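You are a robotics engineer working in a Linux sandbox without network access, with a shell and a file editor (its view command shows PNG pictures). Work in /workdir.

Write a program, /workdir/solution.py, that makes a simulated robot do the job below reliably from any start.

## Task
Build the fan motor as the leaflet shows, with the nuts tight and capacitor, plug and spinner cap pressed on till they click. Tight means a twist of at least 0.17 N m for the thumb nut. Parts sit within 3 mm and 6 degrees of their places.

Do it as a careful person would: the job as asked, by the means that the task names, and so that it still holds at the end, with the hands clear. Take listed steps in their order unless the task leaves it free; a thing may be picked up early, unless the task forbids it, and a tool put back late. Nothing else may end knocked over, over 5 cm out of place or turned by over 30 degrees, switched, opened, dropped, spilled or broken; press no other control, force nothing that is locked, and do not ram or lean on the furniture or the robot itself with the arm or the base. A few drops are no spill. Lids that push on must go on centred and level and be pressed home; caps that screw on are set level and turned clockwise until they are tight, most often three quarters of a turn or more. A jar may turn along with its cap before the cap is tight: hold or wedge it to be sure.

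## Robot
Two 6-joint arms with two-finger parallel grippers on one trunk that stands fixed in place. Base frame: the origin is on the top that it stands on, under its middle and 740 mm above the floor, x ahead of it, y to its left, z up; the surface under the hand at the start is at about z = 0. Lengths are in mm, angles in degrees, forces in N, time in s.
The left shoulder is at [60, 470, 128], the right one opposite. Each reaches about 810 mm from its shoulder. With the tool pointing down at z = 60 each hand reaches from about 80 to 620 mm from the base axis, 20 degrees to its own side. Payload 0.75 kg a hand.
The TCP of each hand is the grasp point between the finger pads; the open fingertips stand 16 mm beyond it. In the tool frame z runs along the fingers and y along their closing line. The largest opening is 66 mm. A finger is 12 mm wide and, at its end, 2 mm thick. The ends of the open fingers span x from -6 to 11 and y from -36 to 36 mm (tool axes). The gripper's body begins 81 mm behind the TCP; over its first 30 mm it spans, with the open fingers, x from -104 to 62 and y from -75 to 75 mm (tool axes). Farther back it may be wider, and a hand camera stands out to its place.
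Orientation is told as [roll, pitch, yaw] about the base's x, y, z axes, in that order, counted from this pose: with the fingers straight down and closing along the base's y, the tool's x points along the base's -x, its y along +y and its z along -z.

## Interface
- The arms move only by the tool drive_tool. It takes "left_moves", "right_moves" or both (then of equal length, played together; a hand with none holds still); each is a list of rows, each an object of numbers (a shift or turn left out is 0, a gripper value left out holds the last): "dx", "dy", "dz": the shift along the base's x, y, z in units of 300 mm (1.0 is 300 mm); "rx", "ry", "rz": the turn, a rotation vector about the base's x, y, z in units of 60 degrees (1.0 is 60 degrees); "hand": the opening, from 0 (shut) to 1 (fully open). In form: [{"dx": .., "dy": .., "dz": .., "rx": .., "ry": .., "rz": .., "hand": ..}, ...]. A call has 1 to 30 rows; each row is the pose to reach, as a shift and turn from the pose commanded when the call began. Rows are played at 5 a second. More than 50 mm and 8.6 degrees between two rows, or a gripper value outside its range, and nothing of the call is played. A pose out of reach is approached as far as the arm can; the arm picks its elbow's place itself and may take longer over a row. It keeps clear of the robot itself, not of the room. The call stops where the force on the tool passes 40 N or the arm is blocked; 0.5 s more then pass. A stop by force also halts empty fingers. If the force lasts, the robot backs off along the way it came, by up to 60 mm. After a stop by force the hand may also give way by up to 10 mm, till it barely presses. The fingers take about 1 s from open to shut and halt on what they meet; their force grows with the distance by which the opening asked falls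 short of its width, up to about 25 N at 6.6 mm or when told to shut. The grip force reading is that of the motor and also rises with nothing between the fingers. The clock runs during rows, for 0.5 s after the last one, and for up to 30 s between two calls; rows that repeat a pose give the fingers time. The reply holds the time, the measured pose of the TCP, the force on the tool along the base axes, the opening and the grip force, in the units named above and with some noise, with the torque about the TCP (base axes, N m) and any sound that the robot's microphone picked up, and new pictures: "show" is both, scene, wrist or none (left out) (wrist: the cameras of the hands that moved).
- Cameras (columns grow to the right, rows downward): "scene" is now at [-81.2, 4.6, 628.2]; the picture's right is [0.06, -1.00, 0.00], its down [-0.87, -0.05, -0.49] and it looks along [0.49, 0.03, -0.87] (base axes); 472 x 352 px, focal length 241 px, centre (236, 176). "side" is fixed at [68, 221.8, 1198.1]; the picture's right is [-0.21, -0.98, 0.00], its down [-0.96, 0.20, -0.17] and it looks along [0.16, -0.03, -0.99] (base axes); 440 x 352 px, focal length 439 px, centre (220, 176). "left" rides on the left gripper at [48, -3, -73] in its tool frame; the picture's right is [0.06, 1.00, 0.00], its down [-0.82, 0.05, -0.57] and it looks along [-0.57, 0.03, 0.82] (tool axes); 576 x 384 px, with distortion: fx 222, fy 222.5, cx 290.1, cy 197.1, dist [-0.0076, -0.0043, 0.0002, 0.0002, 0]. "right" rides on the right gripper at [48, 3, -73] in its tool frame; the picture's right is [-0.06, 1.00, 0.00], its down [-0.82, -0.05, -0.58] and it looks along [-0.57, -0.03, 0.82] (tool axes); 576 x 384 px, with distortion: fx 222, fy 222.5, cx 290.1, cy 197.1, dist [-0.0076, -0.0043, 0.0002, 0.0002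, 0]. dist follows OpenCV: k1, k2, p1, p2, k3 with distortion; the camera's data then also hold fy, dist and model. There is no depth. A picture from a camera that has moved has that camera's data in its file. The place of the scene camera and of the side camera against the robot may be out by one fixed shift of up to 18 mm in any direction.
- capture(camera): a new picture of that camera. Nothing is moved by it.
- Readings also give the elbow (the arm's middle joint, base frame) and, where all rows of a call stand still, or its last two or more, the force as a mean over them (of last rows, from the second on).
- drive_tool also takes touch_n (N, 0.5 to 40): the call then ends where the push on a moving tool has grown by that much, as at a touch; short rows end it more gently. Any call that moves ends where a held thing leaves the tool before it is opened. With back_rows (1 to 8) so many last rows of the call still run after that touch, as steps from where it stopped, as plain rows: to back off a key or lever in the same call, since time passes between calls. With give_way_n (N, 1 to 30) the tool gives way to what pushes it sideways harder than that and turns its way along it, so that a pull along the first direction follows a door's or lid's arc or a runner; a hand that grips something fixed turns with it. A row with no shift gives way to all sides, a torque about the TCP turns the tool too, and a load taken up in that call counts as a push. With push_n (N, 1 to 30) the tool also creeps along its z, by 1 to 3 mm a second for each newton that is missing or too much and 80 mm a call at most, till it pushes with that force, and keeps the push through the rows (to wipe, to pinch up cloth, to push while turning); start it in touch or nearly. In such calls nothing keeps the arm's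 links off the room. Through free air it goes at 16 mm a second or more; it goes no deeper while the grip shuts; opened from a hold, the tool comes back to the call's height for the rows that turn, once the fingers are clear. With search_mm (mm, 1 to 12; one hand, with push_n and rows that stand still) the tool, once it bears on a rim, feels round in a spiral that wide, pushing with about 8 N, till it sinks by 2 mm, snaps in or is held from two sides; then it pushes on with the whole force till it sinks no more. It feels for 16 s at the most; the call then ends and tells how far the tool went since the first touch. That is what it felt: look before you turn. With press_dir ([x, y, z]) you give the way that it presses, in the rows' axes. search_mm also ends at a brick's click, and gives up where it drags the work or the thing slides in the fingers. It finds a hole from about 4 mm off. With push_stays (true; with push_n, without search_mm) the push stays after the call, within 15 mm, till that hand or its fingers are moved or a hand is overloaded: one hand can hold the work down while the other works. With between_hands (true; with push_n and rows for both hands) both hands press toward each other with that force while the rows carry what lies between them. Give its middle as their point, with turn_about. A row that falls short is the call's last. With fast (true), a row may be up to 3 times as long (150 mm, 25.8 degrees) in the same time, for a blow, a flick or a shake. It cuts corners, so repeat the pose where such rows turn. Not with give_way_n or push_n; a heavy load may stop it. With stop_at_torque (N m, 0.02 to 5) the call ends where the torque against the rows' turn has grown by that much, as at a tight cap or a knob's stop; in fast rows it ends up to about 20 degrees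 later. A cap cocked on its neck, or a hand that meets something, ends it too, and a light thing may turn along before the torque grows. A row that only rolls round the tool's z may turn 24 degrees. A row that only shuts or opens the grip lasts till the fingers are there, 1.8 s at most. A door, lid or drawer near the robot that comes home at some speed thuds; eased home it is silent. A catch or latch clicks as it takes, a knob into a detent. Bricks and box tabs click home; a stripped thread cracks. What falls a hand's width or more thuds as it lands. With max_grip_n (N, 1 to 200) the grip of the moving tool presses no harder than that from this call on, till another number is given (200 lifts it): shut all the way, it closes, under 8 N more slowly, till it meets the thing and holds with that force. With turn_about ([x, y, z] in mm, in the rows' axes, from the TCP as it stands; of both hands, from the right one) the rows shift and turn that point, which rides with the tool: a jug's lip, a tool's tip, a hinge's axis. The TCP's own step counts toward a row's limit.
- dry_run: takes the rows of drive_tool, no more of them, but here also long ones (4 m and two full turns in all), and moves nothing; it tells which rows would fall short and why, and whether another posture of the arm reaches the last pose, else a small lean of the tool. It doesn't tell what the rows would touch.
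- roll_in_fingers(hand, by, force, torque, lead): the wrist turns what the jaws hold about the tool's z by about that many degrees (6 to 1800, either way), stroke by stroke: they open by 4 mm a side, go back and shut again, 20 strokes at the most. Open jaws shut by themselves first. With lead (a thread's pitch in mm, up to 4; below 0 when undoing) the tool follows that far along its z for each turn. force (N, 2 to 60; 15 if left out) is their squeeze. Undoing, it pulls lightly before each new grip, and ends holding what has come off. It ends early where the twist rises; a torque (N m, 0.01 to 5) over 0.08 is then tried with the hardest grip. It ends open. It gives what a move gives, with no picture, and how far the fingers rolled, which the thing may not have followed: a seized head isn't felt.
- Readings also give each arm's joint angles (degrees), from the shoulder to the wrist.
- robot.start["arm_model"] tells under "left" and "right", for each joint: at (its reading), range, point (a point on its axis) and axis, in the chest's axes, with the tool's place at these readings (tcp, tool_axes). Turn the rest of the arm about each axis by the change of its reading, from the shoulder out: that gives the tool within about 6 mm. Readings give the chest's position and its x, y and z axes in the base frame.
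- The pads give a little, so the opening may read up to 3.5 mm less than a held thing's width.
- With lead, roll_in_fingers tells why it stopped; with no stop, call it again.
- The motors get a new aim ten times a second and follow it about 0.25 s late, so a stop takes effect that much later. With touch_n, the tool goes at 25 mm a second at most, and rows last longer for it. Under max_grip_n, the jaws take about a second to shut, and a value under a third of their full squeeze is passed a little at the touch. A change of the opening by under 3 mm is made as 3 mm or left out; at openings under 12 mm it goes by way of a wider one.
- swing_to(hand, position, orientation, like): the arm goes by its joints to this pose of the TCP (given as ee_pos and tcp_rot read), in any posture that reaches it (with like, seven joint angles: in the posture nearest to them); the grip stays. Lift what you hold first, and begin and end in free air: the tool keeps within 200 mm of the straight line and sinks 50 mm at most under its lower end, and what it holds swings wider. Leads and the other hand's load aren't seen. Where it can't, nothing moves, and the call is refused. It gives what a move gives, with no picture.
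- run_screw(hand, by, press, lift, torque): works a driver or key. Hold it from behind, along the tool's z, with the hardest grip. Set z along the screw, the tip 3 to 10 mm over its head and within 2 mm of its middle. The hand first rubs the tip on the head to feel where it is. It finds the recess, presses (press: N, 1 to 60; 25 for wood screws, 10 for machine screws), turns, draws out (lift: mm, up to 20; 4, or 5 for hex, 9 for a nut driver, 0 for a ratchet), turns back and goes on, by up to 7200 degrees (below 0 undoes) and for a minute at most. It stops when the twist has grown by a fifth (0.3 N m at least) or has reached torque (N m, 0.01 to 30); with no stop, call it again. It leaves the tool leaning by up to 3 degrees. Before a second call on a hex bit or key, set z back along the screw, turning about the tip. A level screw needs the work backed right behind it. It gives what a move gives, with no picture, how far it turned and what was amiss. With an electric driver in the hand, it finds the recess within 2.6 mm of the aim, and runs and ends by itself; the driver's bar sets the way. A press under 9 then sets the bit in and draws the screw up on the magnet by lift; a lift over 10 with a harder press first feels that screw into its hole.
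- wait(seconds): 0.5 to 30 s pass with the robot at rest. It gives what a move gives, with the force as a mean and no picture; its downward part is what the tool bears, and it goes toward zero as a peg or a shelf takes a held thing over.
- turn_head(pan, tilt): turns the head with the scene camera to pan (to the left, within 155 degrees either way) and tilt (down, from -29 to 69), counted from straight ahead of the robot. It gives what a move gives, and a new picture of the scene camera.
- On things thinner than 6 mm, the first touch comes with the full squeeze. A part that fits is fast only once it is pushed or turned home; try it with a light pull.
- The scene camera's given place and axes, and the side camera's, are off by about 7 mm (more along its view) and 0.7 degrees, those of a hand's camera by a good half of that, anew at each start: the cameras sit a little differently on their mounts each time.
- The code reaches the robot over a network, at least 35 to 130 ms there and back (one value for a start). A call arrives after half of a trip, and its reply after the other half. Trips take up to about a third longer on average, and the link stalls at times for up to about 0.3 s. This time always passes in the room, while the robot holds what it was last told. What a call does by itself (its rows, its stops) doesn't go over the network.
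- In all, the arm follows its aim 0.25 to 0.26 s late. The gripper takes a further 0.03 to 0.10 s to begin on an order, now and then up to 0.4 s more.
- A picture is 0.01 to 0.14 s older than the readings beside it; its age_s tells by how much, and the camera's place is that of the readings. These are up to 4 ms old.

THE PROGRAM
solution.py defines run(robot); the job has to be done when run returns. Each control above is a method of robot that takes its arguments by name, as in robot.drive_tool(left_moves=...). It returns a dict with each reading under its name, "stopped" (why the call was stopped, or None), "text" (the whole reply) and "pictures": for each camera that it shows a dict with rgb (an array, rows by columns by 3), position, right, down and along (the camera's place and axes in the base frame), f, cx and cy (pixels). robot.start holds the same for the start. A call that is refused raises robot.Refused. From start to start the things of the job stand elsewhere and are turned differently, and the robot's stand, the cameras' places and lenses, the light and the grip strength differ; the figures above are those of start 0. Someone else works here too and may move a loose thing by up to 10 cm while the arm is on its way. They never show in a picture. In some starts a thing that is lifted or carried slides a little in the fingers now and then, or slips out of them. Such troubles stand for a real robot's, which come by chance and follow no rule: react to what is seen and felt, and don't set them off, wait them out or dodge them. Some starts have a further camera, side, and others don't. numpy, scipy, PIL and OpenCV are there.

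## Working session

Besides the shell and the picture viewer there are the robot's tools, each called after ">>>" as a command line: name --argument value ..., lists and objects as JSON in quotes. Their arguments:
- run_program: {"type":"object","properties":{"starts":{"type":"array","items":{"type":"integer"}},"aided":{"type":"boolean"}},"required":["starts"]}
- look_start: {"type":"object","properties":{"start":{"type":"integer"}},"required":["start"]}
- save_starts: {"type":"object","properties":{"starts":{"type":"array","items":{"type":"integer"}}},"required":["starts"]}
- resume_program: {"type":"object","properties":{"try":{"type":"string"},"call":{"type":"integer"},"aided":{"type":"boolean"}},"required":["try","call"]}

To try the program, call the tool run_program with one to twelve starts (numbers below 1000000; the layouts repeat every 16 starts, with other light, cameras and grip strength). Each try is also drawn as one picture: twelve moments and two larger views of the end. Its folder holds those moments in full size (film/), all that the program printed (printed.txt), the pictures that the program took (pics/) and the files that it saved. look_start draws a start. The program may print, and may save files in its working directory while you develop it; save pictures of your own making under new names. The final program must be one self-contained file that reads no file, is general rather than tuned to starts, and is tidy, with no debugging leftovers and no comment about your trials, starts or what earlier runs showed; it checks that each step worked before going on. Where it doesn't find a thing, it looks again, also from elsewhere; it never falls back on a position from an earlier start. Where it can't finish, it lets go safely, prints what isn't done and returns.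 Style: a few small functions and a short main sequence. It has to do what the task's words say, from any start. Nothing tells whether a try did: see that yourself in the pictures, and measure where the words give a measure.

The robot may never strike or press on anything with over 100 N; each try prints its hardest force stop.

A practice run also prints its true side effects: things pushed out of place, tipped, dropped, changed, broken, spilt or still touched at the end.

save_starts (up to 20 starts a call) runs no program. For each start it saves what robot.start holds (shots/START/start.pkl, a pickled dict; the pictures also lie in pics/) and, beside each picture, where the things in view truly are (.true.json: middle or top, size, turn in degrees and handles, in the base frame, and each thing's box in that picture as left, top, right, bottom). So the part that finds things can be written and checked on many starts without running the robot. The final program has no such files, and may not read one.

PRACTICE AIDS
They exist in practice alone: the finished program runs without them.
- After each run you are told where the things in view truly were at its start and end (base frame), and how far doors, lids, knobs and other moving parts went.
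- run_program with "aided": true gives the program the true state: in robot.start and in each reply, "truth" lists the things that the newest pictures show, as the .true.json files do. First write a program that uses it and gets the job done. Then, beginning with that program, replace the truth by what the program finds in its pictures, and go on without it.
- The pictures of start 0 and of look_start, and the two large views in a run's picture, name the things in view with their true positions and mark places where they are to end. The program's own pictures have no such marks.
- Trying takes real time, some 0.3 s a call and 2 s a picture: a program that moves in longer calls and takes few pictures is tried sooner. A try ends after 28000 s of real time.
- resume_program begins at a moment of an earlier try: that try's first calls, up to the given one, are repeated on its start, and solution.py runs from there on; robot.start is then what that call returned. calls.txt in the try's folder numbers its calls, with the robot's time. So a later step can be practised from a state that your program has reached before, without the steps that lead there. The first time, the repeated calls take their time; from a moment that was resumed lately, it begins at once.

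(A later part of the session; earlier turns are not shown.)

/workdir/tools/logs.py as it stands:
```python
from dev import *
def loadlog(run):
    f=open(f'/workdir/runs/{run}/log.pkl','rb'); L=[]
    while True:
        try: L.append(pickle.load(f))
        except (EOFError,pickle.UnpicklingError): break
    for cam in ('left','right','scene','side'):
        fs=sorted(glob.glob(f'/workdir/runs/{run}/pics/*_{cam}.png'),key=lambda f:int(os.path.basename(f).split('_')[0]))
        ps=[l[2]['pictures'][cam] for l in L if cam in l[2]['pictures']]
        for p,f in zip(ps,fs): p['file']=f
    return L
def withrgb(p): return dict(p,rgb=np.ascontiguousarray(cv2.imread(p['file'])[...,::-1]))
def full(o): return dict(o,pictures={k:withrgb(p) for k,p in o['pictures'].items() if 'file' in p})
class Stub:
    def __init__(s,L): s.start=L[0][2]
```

```bash
cd /workdir; cat src/f_find.py
```

```text
# ---------------------------------------------------------------- finding things

class Relief:
    """How high things stand over each spot of the table."""
    CELL, CORNER, SHAPE = 1.5, np.array([-150, -630]), np.array([600, 980])

    def __init__(self, things, heights=0):
        self.heights = np.zeros(self.SHAPE, np.float32)
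        triangles = [solid.facing(at, at[:3, 3] + 1e6 * Z) for solid, at in things]
        triangles = np.concatenate(triangles + [np.zeros((0, 3, 3))])
        corners = np.int32(((triangles[..., :2] - self.CORNER) / self.CELL - 0.5)[..., ::-1] * 16)
        tops = triangles[..., 2].max(axis=1)
        for index in tops.argsort():
            cv2.fillConvexPoly(self.heights, corners[index], tops[index], shift=4)
        self.heights, self.maps = np.maximum(self.heights, heights), {}

    def grown(self, margin):
        """The greatest height within a margin of each cell; the least one, for a margin below 0."""
        if margin not in self.maps:
            self.maps[margin] = (cv2.dilate if margin > 0 else cv2.erode)(self.heights, disc(abs(margin) / self.CELL))
        return self.maps[margin]

    def under(self, points, margin=0):
        return self.grown(margin)[self.cells(points)]

    def cells(self, points):
        return tuple(((points[..., n] - self.CORNER[n]) / self.CELL).astype(np.int32).clip(0, self.SHAPE[n] - 1) for n in (0, 1))

    def settle(self, kind, poses, free=0.0):
        """The poses, each raised or lowered till it lies within so many mm of resting."""
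        points = apply(poses, kind.hull)
        low, high = (np.max(self.under(points, margin) - points[..., 2], axis=-1) for margin in (-3, 3 if free else -3))
        return pose(poses[..., :3, :3], poses[..., :3, 3] + np.clip(0, low - free, high + free)[..., None] * Z)


def disc(radius):
    return cv2.getStructuringElement(cv2.MORPH_ELLIPSE, (2 * int(round(radius)) + 1,) * 2)


class Hints:
    """What the views agree on about a rectangle of the table, apart from the known things: where each paint is,
    and where anything at all stands."""
    LEVELS = (2, 12, 34)

    def __init__(self, views, known, low, high, step=3):
        self.step = step
        self.grid = np.stack(np.meshgrid(*map(np.arange, low, high, [step] * 2), 0, indexing='ij'), -1)[:, :, 0] * 1.0
        ground = Relief(known)
        floor = self.grid + ground.under(self.grid)[..., None].clip(0, 12) * Z
        usual = np.ones((len(PAINT),) + floor.shape[:2], np.float32)
        usual[:2], usual[PAINT['plate']] = 4, np.where(ground.under(self.grid, 3) == 10, 8, 0.3 if known else 4)
        masks = [view.without(known) for view in views]
        self.maps = np.array([self.agreement(views, masks, floor + level * Z, usual) for level in self.LEVELS])
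        self.occupied = np.uint8(np.sum(self.maps[0] * (usual <= 1), axis=0) > 0.3)
        self.clear(np.linalg.norm(self.grid, axis=2) < 68)

    def agreement(self, views, masks, points, usual):
        total, weights = np.zeros_like(usual), np.zeros_like(usual[0])
        for view, mask in zip(views, masks):
            pixels, rays = view.project(points), view.at[:3, 3] - points
            weight = view.sample(pixels, mask) * np.float32(rays[..., 2] * 250 / np.einsum('...i,...i', rays, rays)) ** 2
            seen = weight > 0.05
            density = paint_density(view.colours(view.sample(pixels)[seen])) * usual[:, seen]
            total[:, seen] += weight[seen] * np.sqrt(density / (density.sum(axis=0) + 2))
            weights[seen] += weight[seen]
        return (total / (weights + 0.05)) ** 2

    def clear(self, mask):
        self.maps[:, :, mask > 0], self.occupied[mask > 0] = 0, 0

    def forget(self, kind, at):
        self.clear(Relief([(kind, at)]).under(self.grid, 4.5))

    def blobs(self):
        """Where something stands that is more than a speck, where it is large, and the bulk of what is large."""
        some = cv2.morphologyEx(cv2.morphologyEx(self.occupied, cv2.MORPH_OPEN, disc(1)), cv2.MORPH_CLOSE, disc(2))
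        _, labels, stats, _ = cv2.connectedComponentsWithStats(some)
        some, large = (some * (stats[labels, cv2.CC_STAT_AREA] * self.step ** 2 > area) for area in (450, 4000))
        closed = cv2.morphologyEx(large, cv2.MORPH_CLOSE, disc(9 / self.step))
        return some, large, cv2.morphologyEx(closed, cv2.MORPH_OPEN, np.ones((60 // self.step | 1,) * 2))

    def leaflets(self):
        """The poses of the two leaflets, whose pale sheets hide the far side of the table."""
        pale = np.tensordot([(name in ('white', 'grey', 'steel')) - (name in ('table', 'wood')) for name in PAINT], self.maps[0], 1)
        grid, yaws, heat = np.mgrid[-80:81:self.step, -260:261:self.step, :1].T[0].swapaxes(0, 1), range(-6, 7, 2), []
        for yaw in yaws:
            behind, aside, _ = np.moveaxis(apply(turn(Z, -yaw), grid), -1, 0)
            kernel = np.where((behind > 0) & (np.abs(aside) < 212), 1.0 * (behind < 72), -0.5 * (np.abs(behind) < 32))
            heat.append(cv2.filter2D(pale, -1, kernel * self.step ** 2, borderType=cv2.BORDER_CONSTANT))
        heat = np.array(heat) * (np.abs(self.grid[..., 0] - 510) < 90)
        for _ in range(2):
            yaw, *cell = np.unravel_index(heat.argmax(), heat.shape)
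            DBG.append(heat.max())
            if heat.max() > 1500:
                yield shift(*self.grid[tuple(cell)] - 4 * X) @ turn(Z, yaws[yaw])
            heat *= np.abs(self.grid[..., 1] - self.grid[tuple(cell)][1]) > 420

    def heights(self):
        """A guess at the height of unknown things, as for a Relief. Beyond both sides anything may stand."""
        some, large, _ = self.blobs()
        inward = cv2.distanceTransform(cv2.morphologyEx(large, cv2.MORPH_CLOSE, disc(5)), cv2.DIST_L2, 3) * self.step
        beside_arm = np.hypot(self.grid[..., 0], np.abs(self.grid[..., 1]) - 470) < 240
        heights = np.maximum(some * 40.0, (inward > 0) * (60 + 3 * inward).clip(0, np.where(beside_arm, 130, 280)))
        heights[:, [0, -1]] = 180
        scale, corner = self.step / Relief.CELL, (self.grid[0, 0, :2] - Relief.CORNER) / Relief.CELL - 0.5
        return cv2.warpAffine(np.float32(heights), np.c_[scale * np.eye(2), corner[::-1]], tuple(Relief.SHAPE[::-1]),
                              flags=cv2.INTER_NEAREST, borderMode=cv2.BORDER_REPLICATE)

    def spots(self, paints, inner, outer):
        """Places with these paints in a ring around them and little beside it, the likeliest first."""
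        rim = max(12, (outer - inner) // 3)
        radius = self.step * np.hypot(*np.indices(disc((outer + rim) / self.step).shape) - round((outer + rim) / self.step))
        band, beside = (inner <= radius) & (radius <= outer), (inner - rim < radius) & (radius < outer + rim)
        kernel = band / band.sum() - 0.6 * (beside & ~band) / (beside & ~band).sum()
        _, large, bulk = self.blobs()
        allowed = (1 - 0.5 * large * (outer < 30)) * (1 - cv2.dilate(bulk, disc(4)) * (outer < 30))
        while True:
            heat = self.maps[:, [PAINT[name] for name in paints]].sum(axis=1).max(axis=0)
            heat = cv2.filter2D(heat, -1, kernel, borderType=cv2.BORDER_REPLICATE) * allowed
            if heat.max() < 0.03:
                return
            spot = self.grid[np.unravel_index(heat.argmax(), heat.shape)]
            allowed[np.linalg.norm(self.grid - spot, axis=2) < outer + 6] = 0
            yield spot


def best_views(views, spot, radius, count):
    """The views that show a spot largest and freest, from differing directions; the best comes last."""
    around = spot + radius * 0.7 * DIRECTIONS[::7]
    rays = np.array([view.at[:3, 3] - spot for view in views])
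    merit = np.array([view.shows(around).mean() for view in views]) ** 2 / np.linalg.norm(rays, axis=1)
    chosen, least = [], max(merit.max() / 5, 1e-4)
    while len(chosen) < count and merit.max() > least:
        chosen.append(merit.argmax())
        merit *= (np.linalg.norm(unit(rays) - unit(rays[chosen[-1]]), axis=1) / 0.4).clip(0, 1)
    return [views[index] for index in chosen[::-1]]


class Part:
    """A thing that was found: its kind, its pose, how well it fits the pictures, and how much of them it explains."""

    def __init__(self, kind, at, quality=0.0, evidence=0.0):
        self.kind, self.at, self.quality, self.evidence = kind, at, quality, evidence

    @property
    def middle(self):
        return apply(self.at, self.kind.middle)

    def overlaps(self, other):
        return np.linalg.norm((self.middle - other.middle)[:2]) < 16

    @property
    def leans(self):
        return np.min((self.at @ self.kind.alike)[:, 2, :3] @ self.kind.downs.T) > -np.cos(np.radians(3))


def marking(kind, at, view):
    """What a view adds to a pose by the mark that tells a part's ends apart: the plug's blue loop, the copper that
    shows at a pole's foot, or the lettering on the capacitor's upper half."""
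    eye = apply(inverse(at), view.at[:3, 3]) - kind.middle
    if kind is PLUG:
        return np.clip(view.mean_colour(apply(at, LOOP[1:-1, :3, 3])) @ [0, 1, -1] - 0.4, 0, 0.25)
    if kind in (RED_POLE, YELLOW_POLE) and abs(unit(eye)[2]) > 0.55:
        end = apply(at, np.mgrid[-2:3:2, -7:8:2, :1].reshape(3, -1).T + (25.5 + 24 * np.sign(eye[2])) * Z)
        copper, bobbin = PAINT_MEANS[[PAINT['copper'], PAINT['red' if kind is RED_POLE else 'yellow']], 1:]
        covered = (view.mean_colour(end)[1:] - copper) @ (bobbin - copper) / np.sum((bobbin - copper) ** 2)
        return np.clip(0.45 * (covered - 0.65) * np.sign(eye[2]), -0.12, 0.04) * view.shows(end).all()
    if kind is CAPACITOR and abs(unit(eye)[1]) > 0.3:
        line = np.mgrid[-14:15:2, :1, -2:3:2].reshape(3, -1).T + 7.8 * np.sign(eye) * Y
        upper, lower = (apply(at, line + height * Z) for height in (23.5, 6.5))
        return np.clip((view.mean_colour(upper) - view.mean_colour(lower))[0] / 4, -0.15, 0.1) * view.shows(np.r_[upper, lower]).all()
    return 0


def rated(kind, fitted, patches):
    """A fit as a part."""
    edges, paints, possible = sum(patch.score(kind, fitted.at[None])[0] for patch in patches)
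    share = fitted.share + np.mean([marking(kind, fitted.at, patch.view) for patch in patches])
    return Part(kind, fitted.at, share + (edges + paints) / (possible + 100), (edges + paints) * share)


Guess = collections.namedtuple('Guess', 'score kind at leaning odds')


def guessed(kind, rest, patches, spot, ground):
    """The pose near a spot in which a kind of thing best explains some patches, on one of its rests or, if none is
    given, leaning. Things seldom lean or stand on their heads."""
    leaning, size = rest is None, kind.radius
    count = (4000 if leaning else 900) // min(len(kind.alike), 3)
    yaws = Rotation.from_rotvec(RANDOM.uniform(0, 2 * np.pi, (count, 1)) * Z).as_matrix()
    rotations = Rotation.random(count, RANDOM).as_matrix() if leaning else yaws @ rest[:3, :3]
    middles = spot + RANDOM.normal(size=(count, 3)) * (size / 4 + 1) * [1, 1, 0]
    rounds = [(keep * (1 + 3 * leaning), copies, size * mm, degrees * np.array([leaning, leaning, 1])) for keep, copies, mm, degrees in
              ((12, 14, 0.1, 10), (5, 20, 0.06, 6), (2, 24, 0.035, 3.5), (1, 24, 0.02, 2))]
    at = climb(kind, patches, ground.settle(kind, pose(rotations, middles - rotations @ kind.middle)), rounds,
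               lambda tried: ground.settle(kind, tried, 1.5))[0]
    odds = (0.9 if leaning else 1) * (0.8 if (at @ kind.alike)[:, 2, 2].max() < -0.5 else 1)
    return Guess(odds * sum(patch.score(kind, at[None])[0, :2].sum() for patch in patches), kind, at, leaning, odds)


def recognise(kinds, views, spot, ground, known):
    """What the thing near a spot may be, among these kinds; the likeliest first."""
    def fitted(guess):
        expected, prior = ((guess.at, stiffness((4, 4, 1), 8)) if guess.leaning else
                           (ground.settle(guess.kind, guess.at), stiffness((4, 4, 0.3), (0.5, 0.5, 8))))
        part = rated(guess.kind, fit(guess.kind, views, expected, prior, known, (2, 1.5, 1.2, 1), guess.at), patches)
        return Part(part.kind, part.at, part.quality - 0.4 * (1 - guess.odds), part.evidence * guess.odds)

    radius = max(kind.radius for kind in kinds)
    centre = spot * [1, 1, 0] + (ground.under(spot, -3) + min(radius * 0.6, kinds[0].middle[2])) * Z
    views = best_views(views, centre, radius, 3)
    if not views:
        return []
    patches = [Patch(view, centre, radius + 4, known) for view in views]
    guesses = sorted((guessed(kind, rest, patches, spot, ground) for kind in kinds for rest in kind.rests), key=lambda guess: -guess.score)
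    parts = [fitted(guess) for guess in guesses[:4] if guess.score > 0.6 * guesses[0].score]
    best = max(parts, key=lambda part: part.evidence, default=None)
    if radius < 40 and best and (0.2 < best.quality < 0.7 or ground.under(best.middle, 24) - ground.under(best.middle, -24) > 2):
        leaning = [guessed(kind, None, patches, best.middle, ground) for kind in list(dict.fromkeys(guess.kind for guess in guesses))[:3]]
        parts += [fitted(guess) for guess in leaning if guess.score > 0.7 * guesses[0].score]
    return sorted(parts, key=lambda part: -part.evidence)


def track(kind, view, expected, prior, known, mm=5, degrees=6):
    """A thing that is expected within so many mm and degrees of a pose, as a view shows it."""
    patch = Patch(view, apply(expected, kind.middle), kind.radius + mm, known)
    rounds = [(1, 300, mm, degrees), (1, 160, mm / 2, degrees / 2), (1, 90, mm / 4, degrees / 4)]
    starts = expected, climb(kind, [patch], expected[None], rounds)[0]
    return max((rated(kind, fit(kind, [view], expected, prior, known, start=start), [patch]) for start in starts),
               key=lambda part: part.quality)


def find_in(view, kind, poses):
    """The fit of a large thing in a view whose own place is only roughly known, near one of these poses."""
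    patch = Patch(view, apply(poses[len(poses) // 2], kind.middle), 1.1 * kind.radius)
    at = climb(kind, [patch], poses, [(20, 20, 5, (2.5, 2.5, 4)), (6, 40, 3, 2), (3, 50, 1.5, 1)])[0]
    return fit(kind, [view], at, stiffness(10, 4), spreads=WIDE)


def find_fixed(kind, views, guesses, mm, degrees):
    """The pose of the base or the board, which stand flat. Each guess is a set of poses at one spot."""
    grid = np.linspace(-mm, mm, 13)
    shaken = np.array([shift(x, y) @ turn(Z, yaw) for x in grid for y in grid for yaw in np.linspace(-degrees, degrees, 11)])
    for poses in guesses:
        near = best_views(views, poses[0][:3, 3], kind.radius, 3)
        fits = [[find_in(view, kind, at @ shaken) for view in near] for at in poses]
        best = max(fits, key=lambda row: sum(f.share + view.contrast(kind, f.at) for f, view in zip(row, near)))
        DBG.append(np.round([np.mean([f.share + view.contrast(kind, f.at) for f, view in zip(row, near)]) for row in fits], 2))
        if near and np.mean([f.share for f in best]) > 0.27:
            at = np.median([f.at for f in best], axis=0)
            return shift(*at[:2, 3]) @ turn(Z, np.degrees(np.arctan2(at[1, 0], at[0, 0])))
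    raise Unfinished(f'the {kind.name} was not found')


WIDE = (5, 4, 3, 2.5, 2, 1.5, 1.2, 1, 0.8, 0.8)
DBG = []
```

```bash
cd /workdir; cat tools/rv.py; cat tools/ds.py; for s in 89 90 91 92 93 94 95 96 98 101 104; do echo "== $s"; awk '/STEP 14/{p=1} /STEP 16/{p=0} p' runs/021_start$s/dev.txt | grep -E "STEP|PECK|MISHAP|hold |refit|plan |pressed|gripped|SEEN|TAMPED" | cut -c1-170 | head -24; done
```

```text
# replay of a full run: views at given calls with the calibration of a checkpoint
from logs import *
import zlib,re
class Run:
    def __init__(s,run):
        s.run=run; s.L=loadlog(run); s.lines=open(f'/workdir/runs/{run}/dev.txt').read().split('\n')
        s.cps=sorted((int(f.split('/')[-1].split('_')[1]),f) for f in glob.glob(f'/workdir/runs/{run}/cp_*') if os.path.getsize(f))
    def bench(s,n):
        f=[f for m,f in s.cps if m<=n][-1]; return restored(Stub(s.L),[st.kind for st in STEPS],f)[0]
    def view(s,n,bench=None,side=None):
        b=bench or s.bench(n); o=s.L[n][2]; side=side or list(o['pictures'])[0]; a=b.left if side=='left' else b.right
        m=n
        while side+'_ee_pos' not in s.L[m][2]: m-=1
        a.note(s.L[m][2]); v=View(a,withrgb(o['pictures'][side])); v.n=n; v.bench=b; return v
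    def truth(s,n,name):
        T=s.L[n][2].get('truth') or []; T=T.get('things',[]) if isinstance(T,dict) else T
        return [t for t in T if name in t.get('name',t.get('what',''))]
    def grep(s,pat): return [(int(l[1:].split()[0]),l) for l in s.lines if l.startswith('[') and re.search(pat,l)]
RUNS15=[f'015_start{s}' for s in (32,33,34,36,37,38,39,40,41,42,43,44)]
RUNS18=[f'018_start{s}' for s in (45,46,47,48,49,50,52,53,55,57,58,59)]
# montage of dump pictures by call number: ds.py RUN START lo hi [tags regex] [cols] [scale]
import sys,re,glob,cv2,numpy as np
sys.path.insert(0,'/workdir/tools'); from mont import mont
def dumps(run,st):
    L=[l for l in open(f'/workdir/runs/{run}_start{st}/dev.txt') if re.search(r'\]\s+(base share|guide |SEEN|refit|hold )',l)]
    F=sorted(glob.glob(f'/workdir/runs/{run}_start{st}/d_*.jpg'),key=lambda f:int(f.split('/')[-1].split('_')[1]))
    return [(int(l[1:].split()[0]),f,l) for l,f in zip(L,F)]
if __name__=='__main__':
    run,st,lo,hi=sys.argv[1:5]; tags=sys.argv[5] if len(sys.argv)>5 else '.'; cols=int(sys.argv[6]) if len(sys.argv)>6 else 4; sc=float(sys.argv[7]) if len(sys.argv)>7 else 1
    F=[f for n,f,l in dumps(run,st) if int(lo)<=n<=int(hi) and re.search(tags,f.split('/')[-1])][:24]
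    mont(F,'/workdir/view/m.png',cols,sc,labels=['']*len(F)); print(len(F))
== 89
[1216 2586s] STEP 14 plug cpu 227 
[1216 2586s]  plan plug [387.47 418.44   6.74] move left cost 4.9 lean 52 width 24 tool tilt 37
[1218 2597s]    refit plug q 1.27 [0.89 0.93] [-0.92 -0.47 -0.13 -0.04  0.09  0.32]
[1223 2604s]    gripped gap 22.7 (width 24.0) force 32.7
[1224 2605s]    hold plug gap 22.7 len 318 [0.74] [-0.33  0.19 -1.17  0.54 -0.48 -0.26] 
[1226 2614s]    hold plug gap 22.7 len 346 [0.41] [-2.26 -0.05  2.61  0.93 -5.66  0.08] 
[1231 2621s]    refit plug q 1.09 [0.81 0.84] [-0.15  0.24  0.79  0.72 -0.24  0.29]
[1231 2621s]  plan plug [399.24 431.8   14.63] direct left cost 0.2 lean 0 width 24 tool tilt 1
[1233 2627s]    refit plug q 1.33 [1.13 1.12] [-0.51 -2.54  0.15 -0.36  0.23  0.67]
[1239 2635s]    gripped gap 22.7 (width 24.0) force 33.2
[1240 2637s]    hold plug gap 22.7 len 337 [0.59] [-0.19  0.21 -0.92  0.37 -0.53  1.71] 
[1242 2644s]    hold plug gap 22.7 len 333 [0.49] [-0.18  0.49  0.28 -0.89  0.33 -0.31] 
[1253 2659s]   pressed 14 short by 11.8 push -7.0 snap
[1253 2659s]  PECK plug (0, 0) height -0.2 IN
[1255 2662s]  SEEN plug released at 0.4 [1.08] [ 0.25  0.62  0.16  0.58 -0.86 -0.49] sits 
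[1255 2662s] STEP 15 capacitor cpu 234 
[1255 2662s]  plan capacitor [ 202.65 -171.8    18.26] move right cost 5.5 lean 52 width 38 tool tilt 37
[1259 2680s]    refit capacitor q 0.95 [0.56 0.56] [-1.53  0.3   2.69  0.46  0.03 -0.12]
[1264 2686s]    gripped gap 36.7 (width 38.0) force 33.5
[1265 2688s]    hold capacitor gap 36.7 len 674 [0.4] [ 0.77  1.29 -1.32 -0.96  1.01 -0.71] 
[1267 2698s]    hold capacitor gap 36.7 len 657 [0.38] [-0.22 -0.08  0.29  1.07 -1.07  0.16] 
[1272 2705s]    refit capacitor q 0.63 [0.37 0.39] [-0.09  0.54  1.14 -0.05 -0.09 -0.55]
[1272 2705s]  plan capacitor [217.56 -52.65  27.99] direct left cost 0.4 lean 8 width 38 tool tilt 7
[1276 2722s]    refit capacitor q 0.84 [0.64 0.69] [ 1.61  0.63 -0.84 -0.04  0.21 -0.25]
== 90
[1403 3006s] STEP 14 plug cpu 206 
[1403 3006s]  plan plug [ 547.52 -134.24    5.13] move right cost 13.5 lean 120 width 24 tool tilt 30
[1407 3026s]    refit plug q 1.14 [0.96 0.96] [-2.12  0.17  0.62 -0.01 -0.11 -0.36]
[1411 3032s]    gripped gap 22.8 (width 24.0) force 29.1
[1412 3034s]    hold plug gap 22.8 len 315 [0.5] [ 0.39  0.76 -0.32  0.19 -4.17  0.04] 
[1414 3044s]    hold plug gap 22.8 len 290 [0.51] [-0.42  0.16  0.67  1.76  0.95  0.86] 
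[1419 3052s]    refit plug q 1.10 [0.89 0.9 ] [1.01 0.18 0.17 0.07 0.03 0.2 ]
[1419 3052s]  plan plug [255.41 -47.71  17.91] move right cost 5.0 lean 45 width 24 tool tilt 45
[1421 3063s]    refit plug q 0.80 [0.66 0.65] [-0.33  0.18  0.01 -0.02  0.35  0.56]
[1425 3069s]    gripped gap 22.8 (width 24.0) force 29.4
[1426 3071s]    hold plug gap 22.8 len 337 [0.47] [-0.05  0.44 -1.21  0.21 -0.42  0.38] 
[1428 3079s]    hold plug gap 22.8 len 333 [0.43] [ 0.55  0.08 -0.29  0.12  0.7   0.18] 
[1433 3087s]    refit plug q 0.83 [0.64 0.69] [-0.27  0.21 -0.04  0.04 -0.06 -0.33]
[1433 3087s]  plan plug [254.24 -48.66  25.81] direct left cost 0.2 lean 0 width 24 tool tilt 0
[1437 3105s]    refit plug q 0.88 [0.65 0.67] [ 1.6   0.07  0.34 -0.27 -0.15 -0.35]
[1443 3113s]    gripped gap 22.8 (width 24.0) force 28.6
[1444 3114s]    hold plug gap 22.8 len 314 [0.34] [-0.93 -0.54  0.69  1.96  0.57  1.17] 
[1446 3124s]    hold plug gap 22.8 len 304 [0.5] [-0.22  0.49  1.43 -0.86  2.06  0.28] 
[1447 3127s]    hold plug gap 22.8 len 300 [0.47] [-0.39 -0.15  0.46  0.31 -0.15  0.21] 
[1451 3134s]  PECK plug (0, 0) height 6.2 blocked -2.8
[1452 3136s]    hold plug gap 22.8 len 301 [0.48] [ 0.3   0.45  0.01 -0.86  0.54 -0.51] 
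[1457 3144s]  PECK plug (-1.1, 0) height 6.4 blocked -2.6
[1458 3146s]    hold plug gap 22.8 len 303 [0.48] [-0.05 -0.32  0.15  0.65  0.07  0.01] 
[1462 3154s]  PECK plug (1.1, 0) height 6.4 blocked -2.6
== 91
[2550 4943s] STEP 14 plug cpu 207 
[2550 4943s]  plan plug [ 448.05 -318.41    5.87] move right cost 12.0 lean 90 width 24 tool tilt 0
[2554 4963s]    refit plug q 1.16 [1.01 0.98] [ 0.36  0.12 -0.44  0.1  -0.09 -0.12]
[2557 4967s]    gripped gap 23.0 (width 24.0) force 24.9
[2558 4969s]    hold plug gap 22.8 len 369 [0.51] [-1.2   0.    1.76 -0.38 -1.62  0.41] 
[2560 4981s]    hold plug gap 22.8 len 367 [0.47] [-0.15  0.12  0.27 -0.33 -0.24 -0.35] 
[2565 4989s]    refit plug q 0.95 [0.73 0.78] [-0.19 -0.8   0.16 -0.   -0.4  -0.34]
[2565 4989s]  plan plug [314.13 -12.05  17.81] move right cost 5.1 lean 38 width 24 tool tilt 53
[2566 4999s]    refit plug q 0.83 [0.75 0.74] [ 6.68  0.63  2.26  0.05 -0.46 -1.22]
[2567 5001s]    refit plug q 0.77 [0.76 0.75] [ 1.21  0.1  -0.15  0.1  -0.34  0.92]
[2573 5009s]    gripped gap 23.0 (width 24.0) force 25.2
[2574 5011s]    hold plug gap 23.0 len 303 [0.36] [ 0.05  0.03 -2.57  0.01 -0.44  0.19] 
[2576 5020s]    hold plug gap 23.0 len 306 [0.53] [ 1.46 -0.24 -1.17  0.53  1.31  0.3 ] 
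[2581 5028s]    refit plug q 0.85 [0.69 0.69] [-0.2  -0.42 -0.08  0.4   0.33 -0.2 ]
[2581 5028s]  plan plug [312.8  -11.84  25.77] direct left cost 0.2 lean 0 width 24 tool tilt 1
[2585 5046s]    refit plug q 0.66 [0.43 0.45] [ 0.36  1.    0.32 -0.29 -0.32 -1.91]
[2591 5054s]    gripped gap 23.0 (width 24.0) force 25.3
[2592 5056s]    hold plug gap 23.0 len 347 [0.36] [-0.6  -0.49  0.69  1.47  1.21  1.01] 
[2594 5066s]    hold plug gap 23.0 len 355 [0.47] [ 0.04  0.15 -0.45  0.05 -1.27 -0.1 ] 
[2602 5079s]   pressed 14 short by 11.2 push 1.3 snap
[2602 5079s]  PECK plug (0, 0) height -0.7 IN
[2604 5082s]  SEEN plug released at -0.7 [1.13] [ 0.29  0.34  0.14  0.11 -0.72 -0.13] sits 
[2604 5082s] STEP 15 capacitor cpu 231 
[2604 5082s]  plan capacitor [372.22  46.59  19.51] move left cost 10.4 lean 90 width 38 tool tilt 0
== 92
[2073 4141s] STEP 14 plug cpu 225 
[2073 4141s]  plan plug [153.29  90.74   6.22] move left cost 9.4 lean 90 width 24 tool tilt 0
[2075 4154s]    refit plug q 1.18 [0.92 0.88] [ 0.22  0.26  0.07  0.04 -0.17 -0.54]
[2081 4162s]    gripped gap 22.7 (width 24.0) force 32.9
[2082 4163s]    hold plug gap 22.7 len 380 [0.36] [-0.82  0.25  0.02  0.9  -0.04  0.34] 
[2083 4170s]    hold plug gap 22.7 len 370 [0.43] [-0.16  0.04  0.15  0.58 -0.21  0.09] 
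[2088 4178s]    refit plug q 1.22 [0.93 0.89] [ 0.21  0.67  0.41 -0.04 -0.04  0.12]
[2088 4178s]  plan plug [115.63 132.21   6.15] move left cost 4.9 lean 45 width 24 tool tilt 45
[2090 4189s]    refit plug q 0.92 [0.71 0.8 ] [-0.87 -1.7   0.4  -0.23  0.15 -0.37]
[2093 4193s]    gripped gap 22.7 (width 24.0) force 33.1
[2094 4195s]    hold plug gap 22.7 len 334 [0.45] [-1.71  0.39 -1.24 -0.27 -0.89  0.21] 
[2096 4204s]    hold plug gap 22.7 len 335 [0.61] [ 0.38 -0.26 -0.3   0.69  0.24  0.08] 
[2101 4211s]    refit plug q 1.36 [1.1  1.12] [-0.    0.42  0.65  0.39  0.22 -0.46]
[2101 4211s]  plan plug [122.59 173.54  14.5 ] direct left cost 0.3 lean 8 width 24 tool tilt 8
[2102 4215s]    refit plug q 1.06 [0.8  0.82] [ 0.21 -0.32 -0.32 -0.16 -0.07  0.21]
[2105 4220s]    gripped gap 22.7 (width 24.0) force 33.6
[2106 4222s]    hold plug gap 22.7 len 336 [0.37] [-0.45  0.25  0.5   0.38 -0.18 -0.  ] 
[2108 4232s]    hold plug gap 22.7 len 336 [0.57] [ 0.08  0.07  0.17  0.27  0.02 -0.27] 
[2115 4244s]  PECK plug (0, 0) height -0.7 IN
[2117 4247s]  SEEN plug released at -0.6 [1.15] [-1.18  0.79  0.2   0.87  3.11  0.14] sits 
[2117 4247s] STEP 15 capacitor cpu 247 
[2117 4247s]  plan capacitor [472.88  42.44   7.09] move left cost 12.6 lean 112 width 38 tool tilt 22
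[2119 4260s]    refit capacitor q 0.94 [0.62 0.6 ] [-0.29 -0.16  0.26 -0.04 -0.68 -0.02]
[2125 4267s]    gripped gap 36.7 (width 38.0) force 32.7
== 93
[783 1875s] STEP 14 plug cpu 206 
[783 1875s]  plan plug [451.21  45.54   5.63] move right cost 6.9 lean 52 width 24 tool tilt 38
[787 1897s]    refit plug q 1.18 [1.   1.02] [-0.91 -1.74  0.18  0.14 -0.04 -0.57]
[792 1904s]    gripped gap 22.9 (width 24.0) force 31.7
[793 1905s]    hold plug gap 22.9 len 320 [0.59] [-0.97  0.53  0.58  0.57  0.53  1.38] 
[795 1918s]    hold plug gap 22.9 len 320 [0.48] [ 0.07  0.24 -0.02 -0.77  0.08  0.12] 
[800 1925s]    refit plug q 0.92 [0.64 0.64] [-0.04  0.21 -0.54 -0.39 -0.48  1.03]
[800 1925s]  plan plug [260.27 -58.05  25.31] direct left cost 0.5 lean 8 width 24 tool tilt 8
[804 1947s]    refit plug q 1.08 [0.86 0.86] [ 1.32  1.97  0.56  0.08  0.07 -0.06]
[807 1952s]    gripped gap 22.9 (width 24.0) force 32.1
[808 1954s]    hold plug gap 22.9 len 346 [0.4] [ 0.05  0.02  0.8   0.11 -0.19 -0.12] 
[812 1972s]    hold plug gap 22.9 len 343 [0.55] [ 0.01  0.12  0.21 -0.04 -0.13 -0.44] 
[819 1984s]  PECK plug (0, 0) height -0.9 IN
[821 1986s]  SEEN plug released at -0.8 [1.15] [-1.02  0.31  0.13  0.43  2.13  0.01] sits 
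[821 1986s] STEP 15 capacitor cpu 222 
[821 1986s]  plan capacitor [ 174.14 -252.64    8.14] move right cost 12.8 lean 90 width 30 tool tilt 1
[825 2005s]    refit capacitor q 1.03 [0.6  0.63] [ 0.15 -0.42  0.29 -0.15 -0.1   0.  ]
[828 2009s]    gripped gap 29.0 (width 30.0) force 32.4
[829 2011s]    hold capacitor gap 29.0 len 697 [0.43] [-0.28  0.66 -0.19  0.51 -0.04  0.9 ] 
[831 2020s]    hold capacitor gap 29.0 len 691 [0.35] [-0.04  0.23  0.48  1.16  1.64 -0.61] 
[836 2027s]    refit capacitor q 1.02 [0.64 0.66] [ 0.11 -0.39 -0.08 -0.07 -0.01  0.09]
[836 2027s]  plan capacitor [133.35 -60.57   7.72] move right cost 5.0 lean 52 width 38 tool tilt 37
[838 2035s]    refit capacitor q 0.99 [0.55 0.52] [ 1.41 -0.08  0.31 -0.03 -1.02 -0.5 ]
[843 2042s]    gripped gap 36.7 (width 38.0) force 32.3
== 94
[3015 5650s] STEP 14 plug cpu 320 
[3015 5650s]  plan plug [ 358.75 -283.31   17.84] move right cost 6.2 lean 52 width 24 tool tilt 38
[3019 5669s]    refit plug q 1.16 [1.03 1.03] [ 0.24 -1.25  0.52 -0.1  -0.12  0.29]
[3024 5676s]    gripped gap 23.0 (width 24.0) force 22.5
[3025 5677s]    hold plug gap 23.0 len 412 [0.57] [ 0.42  0.47  0.14 -0.48  0.19 -0.06] 
[3027 5687s]    hold plug gap 23.0 len 414 [0.44] [-0.41 -0.13  0.35 -0.94 -2.12 -0.51] 
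[3032 5694s]    refit plug q 0.58 [0.39 0.41] [-1.26 -0.09 -0.01  0.09  0.35 -0.2 ]
[3032 5694s]  plan plug [157.16 -41.22  13.84] direct left cost 0.2 lean 0 width 24 tool tilt 0
[3036 5712s]    refit plug q 1.40 [1.17 1.17] [ 2.39 -1.25  0.44 -0.13 -0.58 -1.12]
[3042 5720s]    gripped gap 23.0 (width 24.0) force 23.3
[3043 5722s]    hold plug gap 23.0 len 321 [0.58] [ 0.21 -0.02  0.65  0.49  1.53 -0.38] 
[3045 5732s]    hold plug gap 23.0 len 313 [0.44] [-0.73 -0.1   1.26  0.47  0.33  0.04] 
[3051 5742s]  PECK plug (0, 0) height 7.4 blocked -1.6
[3052 5743s]    hold plug gap 23.0 len 314 [0.49] [ 0.37  0.41  0.03 -0.87  1.1   0.43] 
[3055 5749s]  PECK plug (-1.1, 0) height 7.5 blocked -1.5
[3056 5751s]    hold plug gap 23.0 len 313 [0.49] [ 0.08 -0.08  0.1   0.19  0.26  0.05] 
[3060 5758s]  PECK plug (1.1, 0) height 7.2 blocked -1.8
[3061 5759s]    hold plug gap 23.0 len 310 [0.48] [-0.15 -0.16  0.4   0.33  0.14  0.25] 
[3064 5766s]  PECK plug (-0.5, 0.8) height 7.1 blocked -1.9
[3065 5767s]    hold plug gap 23.0 len 310 [0.48] [-0.02 -0.15  0.08  0.31 -0.01  0.19] 
[3068 5774s]  PECK plug (-0.5, -0.8) height 7.2 blocked -1.8
[3069 5775s]    hold plug gap 23.0 len 310 [0.49] [ 0.01 -0.16  0.07  0.33  0.04  0.11] 
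[3072 5782s]  PECK plug (-2, 0) height 6.8 blocked -2.2
[3073 5783s]    hold plug gap 23.0 len 309 [0.52] [-0.21  0.17  0.15 -0.43 -0.32 -0.44] 
== 95
[1299 2873s] STEP 14 plug cpu 271 
[1299 2873s]  plan plug [217.26  -1.79  17.61] move left cost 9.4 lean 90 width 24 tool tilt 0
[1301 2884s]    refit plug q 1.08 [0.85 0.82] [-0.03  0.67  0.3  -0.02 -0.02 -0.33]
[1306 2891s]    gripped gap 23.0 (width 24.0) force 30.2
[1307 2893s]    hold plug gap 23.0 len 408 [0.38] [-0.63  0.12  0.49 -0.68  1.43  0.84] 
[1309 2902s]    hold plug gap 23.0 len 409 [0.32] [ 0.09  0.5  -0.14  0.64 -0.2  -0.95] 
[1314 2909s]    refit plug q 0.70 [0.35 0.39] [-0.27 -0.37  0.56 -0.05 -0.22 -0.64]
[1314 2909s]  plan plug [257.65 -16.2   18.26] move right cost 4.9 lean 45 width 24 tool tilt 45
[1318 2930s]    refit plug q 0.66 [0.68 0.63] [-1.37 -4.71 -0.83  0.34  0.06  1.  ]
[1319 2933s]    refit plug q 0.73 [0.72 0.67] [ 1.19 -2.15 -0.34 -0.01  0.09 -2.84]
[1325 2940s]    gripped gap 23.0 (width 24.0) force 30.1
[1326 2942s]    hold plug gap 23.0 len 314 [0.32] [-1.   -1.27  0.79  2.34  0.22  0.5 ] 
[1328 2954s]    hold plug gap 23.0 len 279 [0.48] [-0.32 -0.05  0.6  -2.86  0.32 -1.13] 
[1333 2962s]    refit plug q 0.84 [0.56 0.58] [-0.88 -0.31 -0.67 -0.48 -0.51 -0.57]
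[1333 2962s]  plan plug [258.74 -19.74  25.18] direct left cost 0.4 lean 8 width 24 tool tilt 7
[1337 2981s]    refit plug q 0.96 [0.67 0.64] [-1.43  3.24  1.06  0.16  0.33 -0.34]
[1340 2986s]    gripped gap 23.0 (width 24.0) force 29.6
[1341 2987s]    hold plug gap 23.0 len 356 [0.37] [-0.28  0.24 -0.02  0.54  0.35 -0.28] 
[1343 2998s]    hold plug gap 23.0 len 351 [0.57] [-0.05  0.33  0.49 -0.15 -0.04 -0.34] 
[1350 3010s]   pressed 14 short by 11.2 push 4.0 snap
[1350 3010s]  PECK plug (0, 0) height -0.8 IN
[1352 3013s]  SEEN plug released at -1.0 [1.16] [-0.44  0.21  0.08  0.1   0.73 -0.48] sits 
[1352 3013s] STEP 15 capacitor cpu 289 
[1352 3013s]  plan capacitor [224.3   53.17  19.64] move left cost 7.1 lean 52 width 38 tool tilt 37
== 96
[1453 2915s] STEP 14 plug cpu 180 
[1453 2915s]  plan plug [ 234.38 -280.25   13.  ] move right cost 12.2 lean 98 width 24 tool tilt 28
[1457 2934s]    refit plug q 1.16 [0.97 0.97] [-0.36 -0.16 -0.23 -0.8   0.78  0.29]
[1462 2940s]    gripped gap 22.9 (width 24.0) force 33.2
[1463 2942s]    hold plug gap 22.9 len 359 [0.56] [ 0.16  0.51  0.51  0.85 -0.65  0.16] 
[1465 2952s]    hold plug gap 22.9 len 342 [0.71] [ 0.16  0.12  0.07 -0.34 -0.76 -0.24] 
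[1470 2959s]    refit plug q 1.16 [0.99 0.98] [-0.38 -0.49  0.97  0.05 -0.76  0.04]
[1470 2959s]  plan plug [140.55 -49.38   6.91] move left cost 5.1 lean 52 width 24 tool tilt 37
[1474 2979s]    refit plug q 1.34 [0.96 0.93] [ 1.66  0.01 -1.16 -0.02  0.02  0.46]
[1478 2985s]    gripped gap 22.9 (width 24.0) force 33.1
[1479 2986s]    hold plug gap 22.9 len 388 [0.56] [-0.25  0.58  0.38  1.01 -0.36  0.7 ] 
[1481 2997s]    hold plug gap 22.9 len 398 [0.42] [ 0.01  0.13 -0.35 -1.24 -0.42 -0.4 ] 
[1486 3005s]    refit plug q 0.39 [0.29 0.25] [-0.63 -0.56 -0.03 -0.12  0.12  1.15]
[1486 3005s]  plan plug [138.53 -43.24  13.82] direct left cost 0.1 lean 0 width 24 tool tilt 0
[1488 3011s]    refit plug q 0.99 [0.83 0.83] [-0.3   0.13 -0.1   0.09 -0.11 -1.29]
[1491 3016s]    gripped gap 22.9 (width 24.0) force 32.4
[1492 3018s]    hold plug gap 22.9 len 353 [0.39] [-0.22  0.05  0.64  1.74  0.15  0.07] 
[1495 3033s]    hold plug gap 22.9 len 347 [0.47] [-0.09  0.23  0.48 -0.32 -0.03  0.78] 
[1504 3046s]  PECK plug (0, 0) height -0.4 IN
[1506 3050s]  SEEN plug released at 0.2 [1.13] [ 0.05  0.31  0.12 -0.14  0.21  0.44] sits 
[1506 3050s] STEP 15 capacitor cpu 195 
[1506 3050s]  plan capacitor [ 138.56 -156.89    6.75] move right cost 5.7 lean 52 width 38 tool tilt 37
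[1510 3069s]    refit capacitor q 0.89 [0.53 0.53] [-3.02  0.81  0.29  0.19 -0.97 -1.21]
[1516 3077s]    gripped gap 36.9 (width 38.0) force 32.6
== 98
[2795 5245s] STEP 14 plug cpu 240 
[2795 5245s]  plan plug [374.57  -1.99   5.25] move left cost 13.3 lean 98 width 24 tool tilt 7
[2798 5263s]    refit plug q 0.95 [0.71 0.77] [0.84 0.87 0.76 0.05 0.2  0.62]
[2806 5272s]    gripped gap 23.0 (width 24.0) force 29.0
[2807 5274s]    hold plug gap 23.0 len 357 [0.4] [ 0.17 -0.42 -0.4  -0.36  0.74 -1.15] 
[2809 5285s]    hold plug gap 23.0 len 350 [0.49] [-0.11  0.07  0.22  0.96  0.04  0.27] 
[2814 5291s]    refit plug q 0.96 [0.78 0.8 ] [-0.25 -0.23  0.69 -0.08 -0.17  0.27]
[2814 5291s]  plan plug [361.96 233.34   6.39] move left cost 5.1 lean 52 width 24 tool tilt 38
[2815 5299s]    refit plug q 1.38 [1.03 1.01] [ 0.94  0.58 -0.08 -0.05 -0.23 -0.39]
[2820 5305s]    gripped gap 23.0 (width 24.0) force 29.5
[2821 5307s]    hold plug gap 23.0 len 383 [0.5] [ 0.88 -0.11 -0.16 -0.24  0.51 -0.25] 
[2823 5318s]    hold plug gap 23.0 len 381 [0.4] [-0.04 -0.22 -0.32 -0.48 -1.75 -0.38] 
[2828 5325s]    refit plug q 0.47 [0.29 0.23] [-0.44 -1.37  1.21 -0.22  0.03 -0.58]
[2828 5325s]  plan plug [306.56 245.57  15.06] direct left cost 0.1 lean 0 width 24 tool tilt 0
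[2829 5330s]    refit plug q 0.90 [0.69 0.68] [-0.12  1.65 -0.95  0.11 -0.13 -0.16]
[2832 5335s]    gripped gap 23.0 (width 24.0) force 29.4
[2833 5337s]    hold plug gap 23.0 len 339 [0.36] [ 0.07 -0.26  0.25  0.19  0.27 -0.38] 
[2836 5351s]    hold plug gap 23.0 len 345 [0.5] [ 0.05  0.13 -0.5  -0.28 -0.66 -0.07] 
[2845 5365s]   pressed 14 short by 11.3 push 0.0 snap
[2845 5365s]  PECK plug (0, 0) height -0.7 IN
[2847 5368s]  SEEN plug released at -0.5 [1.12] [-1.06  0.07  0.05  0.1   2.29  0.71] sits 
[2847 5368s] STEP 15 capacitor cpu 260 
[2847 5368s]  plan capacitor [ 143.98 -200.9    14.5 ] move left cost 7.3 lean 45 width 38 tool tilt 43
[2850 5387s]    refit capacitor q 0.98 [0.5  0.54] [ 1.03  0.51 -0.33 -3.73  1.04 -0.42]
== 101
[1224 2673s] STEP 14 plug cpu 191 
[1224 2673s]  plan plug [113.65 136.17   5.54] move right cost 7.2 lean 52 width 24 tool tilt 38
[1228 2696s]    refit plug q 1.14 [0.92 0.85] [ 1.99  3.41  1.47  0.83  0.06 -0.59]
[1229 2701s]    refit plug q 1.19 [0.95 0.95] [-0.08 -0.27 -0.06  0.72  0.18 -0.26]
[1234 2709s]    gripped gap 23.0 (width 24.0) force 28.8
[1235 2711s]    hold plug gap 23.0 len 362 [0.62] [ 1.65  0.08 -5.24 -0.57  1.48 -0.32] 
[1238 2724s]    hold plug gap 23.0 len 362 [0.58] [ 0.17  0.1  -0.02 -0.45  0.3   0.16] 
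[1243 2732s]    refit plug q 0.94 [0.62 0.61] [ 0.52  0.18 -0.21  0.12 -0.38 -0.  ]
[1243 2732s]  plan plug [250.06  41.82  25.64] direct left cost 0.2 lean 0 width 24 tool tilt 0
[1247 2751s]    refit plug q 1.08 [0.75 0.83] [ 1.73  2.33  0.17 -0.1   0.36  0.39]
[1250 2755s]    gripped gap 23.0 (width 24.0) force 28.7
[1251 2757s]    hold plug gap 23.0 len 319 [0.41] [-0.34  0.1   0.49  0.67 -0.04 -0.12] 
[1254 2772s]    hold plug gap 23.0 len 321 [0.48] [ 0.27  0.67 -0.39 -1.35 -0.29 -0.56] 
[1261 2784s]  PECK plug (0, 0) height -0.7 IN
[1263 2788s]  SEEN plug released at -1.0 [1.17] [-0.73  0.41  0.07  0.55  1.22 -0.09] sits 
[1263 2788s] STEP 15 capacitor cpu 206 
[1263 2788s]  plan capacitor [296.86   0.73  19.95] move right cost 4.5 lean 45 width 38 tool tilt 45
[1267 2807s]    refit capacitor q 0.80 [0.73 0.71] [ 1.64 -1.21  0.67 -0.29 -0.77  0.76]
[1271 2813s]    gripped gap 36.9 (width 38.0) force 29.0
[1272 2815s]    hold capacitor gap 36.9 len 543 [0.5] [ 4.04  0.22  2.03 -1.   11.41 -0.6 ] 
[1274 2824s] MISHAP the capacitor slipped out of the fingers [283.15  -0.23  46.99]
[1276 2832s]  plan capacitor [300.47 -14.73  20.02] move right cost 4.5 lean 45 width 38 tool tilt 45
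[1278 2845s]    refit capacitor q 0.95 [0.64 0.63] [ 0.36  0.63  0.2   0.39  0.63 -0.37]
[1283 2852s]    gripped gap 36.9 (width 38.0) force 29.1
== 104
[2699 5067s] STEP 14 plug cpu 202 
[2699 5067s]  plan plug [415.33 -99.11  18.2 ] move right cost 6.9 lean 52 width 24 tool tilt 37
[2703 5086s]    refit plug q 1.08 [0.87 0.89] [ 1.14  1.31  0.38  0.28 -0.39 -0.37]
[2706 5091s]    gripped gap 22.8 (width 24.0) force 32.5
[2707 5093s]    hold plug gap 22.8 len 357 [0.46] [-0.84  0.6  -1.88 -0.54  1.02  0.52] 
[2709 5105s]    hold plug gap 22.8 len 344 [0.45] [-0.4   0.6   0.91 -0.72 -0.12 -0.72] 
[2714 5112s]    refit plug q 0.74 [0.43 0.46] [ 0.1   0.19 -0.33 -0.04 -0.17  1.04]
[2714 5112s]  plan plug [314.54 -12.    25.52] direct left cost 0.2 lean 0 width 24 tool tilt 0
[2718 5131s]    refit plug q 0.71 [0.38 0.43] [-0.29  0.61  0.5  -0.21 -0.23  0.26]
[2721 5136s]    gripped gap 22.8 (width 24.0) force 32.7
[2722 5138s]    hold plug gap 22.8 len 328 [0.36] [-0.49 -0.1   1.02  1.17  0.89  0.54] 
[2724 5148s]    hold plug gap 22.8 len 336 [0.45] [ 0.05  0.28 -0.32 -0.46 -0.93 -0.62] 
[2731 5159s]  PECK plug (0, 0) height -0.9 IN
[2733 5163s]  SEEN plug released at -0.7 [1.04] [ 0.25  0.45  0.14  1.01 -0.13  0.04] sits 
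[2733 5163s] STEP 15 capacitor cpu 214 
[2733 5163s]  plan capacitor [ 484.59 -239.77   13.23] move right cost 5.8 lean 45 width 38 tool tilt 33
[2737 5181s]    refit capacitor q 0.85 [0.47 0.44] [ 0.94  1.19 -4.05  7.86 -1.38  0.14]
[2743 5189s]    gripped gap 37.0 (width 38.0) force 33.4
[2744 5191s]    hold capacitor gap 37.0 len 738 [0.39] [-1.58 -0.32  3.15  2.35 -0.25  0.79] 
[2746 5202s]    hold capacitor gap 37.0 len 752 [0.47] [ 2.98  0.7  -6.39 -1.01 15.64  0.55] 
[2753 5212s]    refit capacitor q 0.73 [0.27 0.31] [ 0.82  0.08  3.28 -0.16  0.15 -0.94]
[2753 5212s]  plan capacitor [183.62 -35.84  18.13] direct left cost 0.4 lean 8 width 38 tool tilt 8
[2757 5230s]    refit capacitor q 0.70 [0.57 0.58] [-3.57  0.22 -2.62  0.01  0.   -0.06]
[2758 5232s]    refit capacitor q 0.68 [0.58 0.64] [-0.11  0.18 -0.08  0.07  0.02  0.16]
```

```bash
cd /workdir; awk '/STEP 15/{p=1} p' runs/021_start95/dev.txt | grep -E "STEP|PECK|MISHAP|hold |refit|plan |pressed|gripped|SEEN|TAMPED|down|put|spot|INVENT|motor" | cut -c1-170 | head -60; python3 tools/ds.py 021 95 1352 1420 'hold|refit|built' 4 1
```

```text
[1352 3013s] STEP 15 capacitor cpu 289 
[1352 3013s]  plan capacitor [224.3   53.17  19.64] move left cost 7.1 lean 52 width 38 tool tilt 37
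[1355 3029s]    refit capacitor q 0.97 [0.55 0.59] [ 0.31 -1.03  0.1  -0.27 -0.07  0.43]
[1361 3036s]    gripped gap 36.8 (width 38.0) force 29.9
[1362 3038s]    hold capacitor gap 36.8 len 599 [0.25] [ 1.48 -0.1   7.67 -0.38  1.82  2.05] 
[1362 3038s]   put capacitor cost 0.9785610222017281 at [266.    36.    11.85] axis [-0.  0.  1.]
[1364 3050s]    hold capacitor gap 36.8 len 597 [0.44] [ 1.66  0.26  1.04 -0.21  4.73 -0.08] 
[1367 3054s]    down [ 1.52 -1.89  0.2  -0.42 -0.61  0.02] push 1.2
[1369 3057s]    refit capacitor q 0.71 [0.62 0.61] [-2.63 -0.84 -0.06 -0.04 -0.03  0.86]
[1369 3057s]  plan capacitor [264.72  33.39  26.79] direct left cost 0.3 lean 8 width 38 tool tilt 8
[1370 3062s]    refit capacitor q 0.48 [0.59 0.57] [-2.32 -1.52 -0.35 -0.01  0.05 -2.49]
[1373 3066s]    gripped gap 36.8 (width 38.0) force 29.8
[1374 3068s]    hold capacitor gap 36.8 len 672 [0.32] [12.8   0.73  4.56 -1.68 37.32 -0.19] 
[1377 3084s]    hold capacitor gap 36.8 len 657 [0.36] [ 0.   -0.07  0.46 -0.15  0.45  0.1 ] 
[1382 3092s]  PECK capacitor (0, 0) height 2.8 IN
[1384 3095s]  SEEN capacitor released at 2.7 [0.64 0.6  0.56] [  0.02   4.5    0.03 -10.44   0.82   2.99] OFF 
[1390 3104s]   pressed 22 short by 7.5 push 18.8 None
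[1392 3106s]   pressed 30 short by 7.6 push 15.6 None
[1392 3106s]   TAMPED -2.4
[1394 3109s]  SEEN capacitor released at -2.4 [0.39 0.41 0.38] [-0.04  2.5  -0.13 -2.75  3.97  2.05] OFF 
[1394 3109s] MISHAP the capacitor does not sit fast in its place [313.7  149.08  39.1 ]
[1396 3119s]   on the motor [0.73 0.74 0.5  0.62]
[1396 3119s]  plan capacitor [313.57 156.74  40.54] direct left cost 0.5 lean 8 width 38 tool tilt 13
[1398 3126s]    refit capacitor q 0.64 [0.45 0.5 ] [ 2.01  8.46  0.04 -3.65 -0.01 -0.09]
[1399 3128s]    refit capacitor q 0.53 [0.66 0.66] [-0.16  0.15 -1.37  0.1   0.05 -0.44]
[1399 3128s] MISHAP the capacitor lies the other way round None
[1399 3128s]  plan capacitor [315.5  166.76  39.88] move left cost 11.4 lean 142 width 38 tool tilt 40
[1400 3138s]    refit capacitor q 0.44 [0.39 0.41] [ 0.62 -7.28 -0.13 -0.07  0.08  0.29]
[1401 3141s]    refit capacitor q 0.41 [0.35 0.37] [-0.24  0.33 -0.11  0.23  0.1  -0.44]
[1406 3148s]    gripped gap 43.8 (width 38.0) force 30.3
[1408 3150s] MISHAP the fingers missed the capacitor [315.84 159.86  39.65]
[1410 3160s]   on the motor [0.68 0.66 0.5  0.53]
[1410 3160s]  plan capacitor [315.97 161.4   38.72] move right cost 31.7 lean 135 width 38 tool tilt 56
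[1415 3184s]    refit capacitor q 0.26 [0.41 0.6 ] [ 0.09 -5.4   1.15  4.5  -0.23 -0.43]
[1415 3184s] MISHAP the capacitor lies the other way round None
15
```

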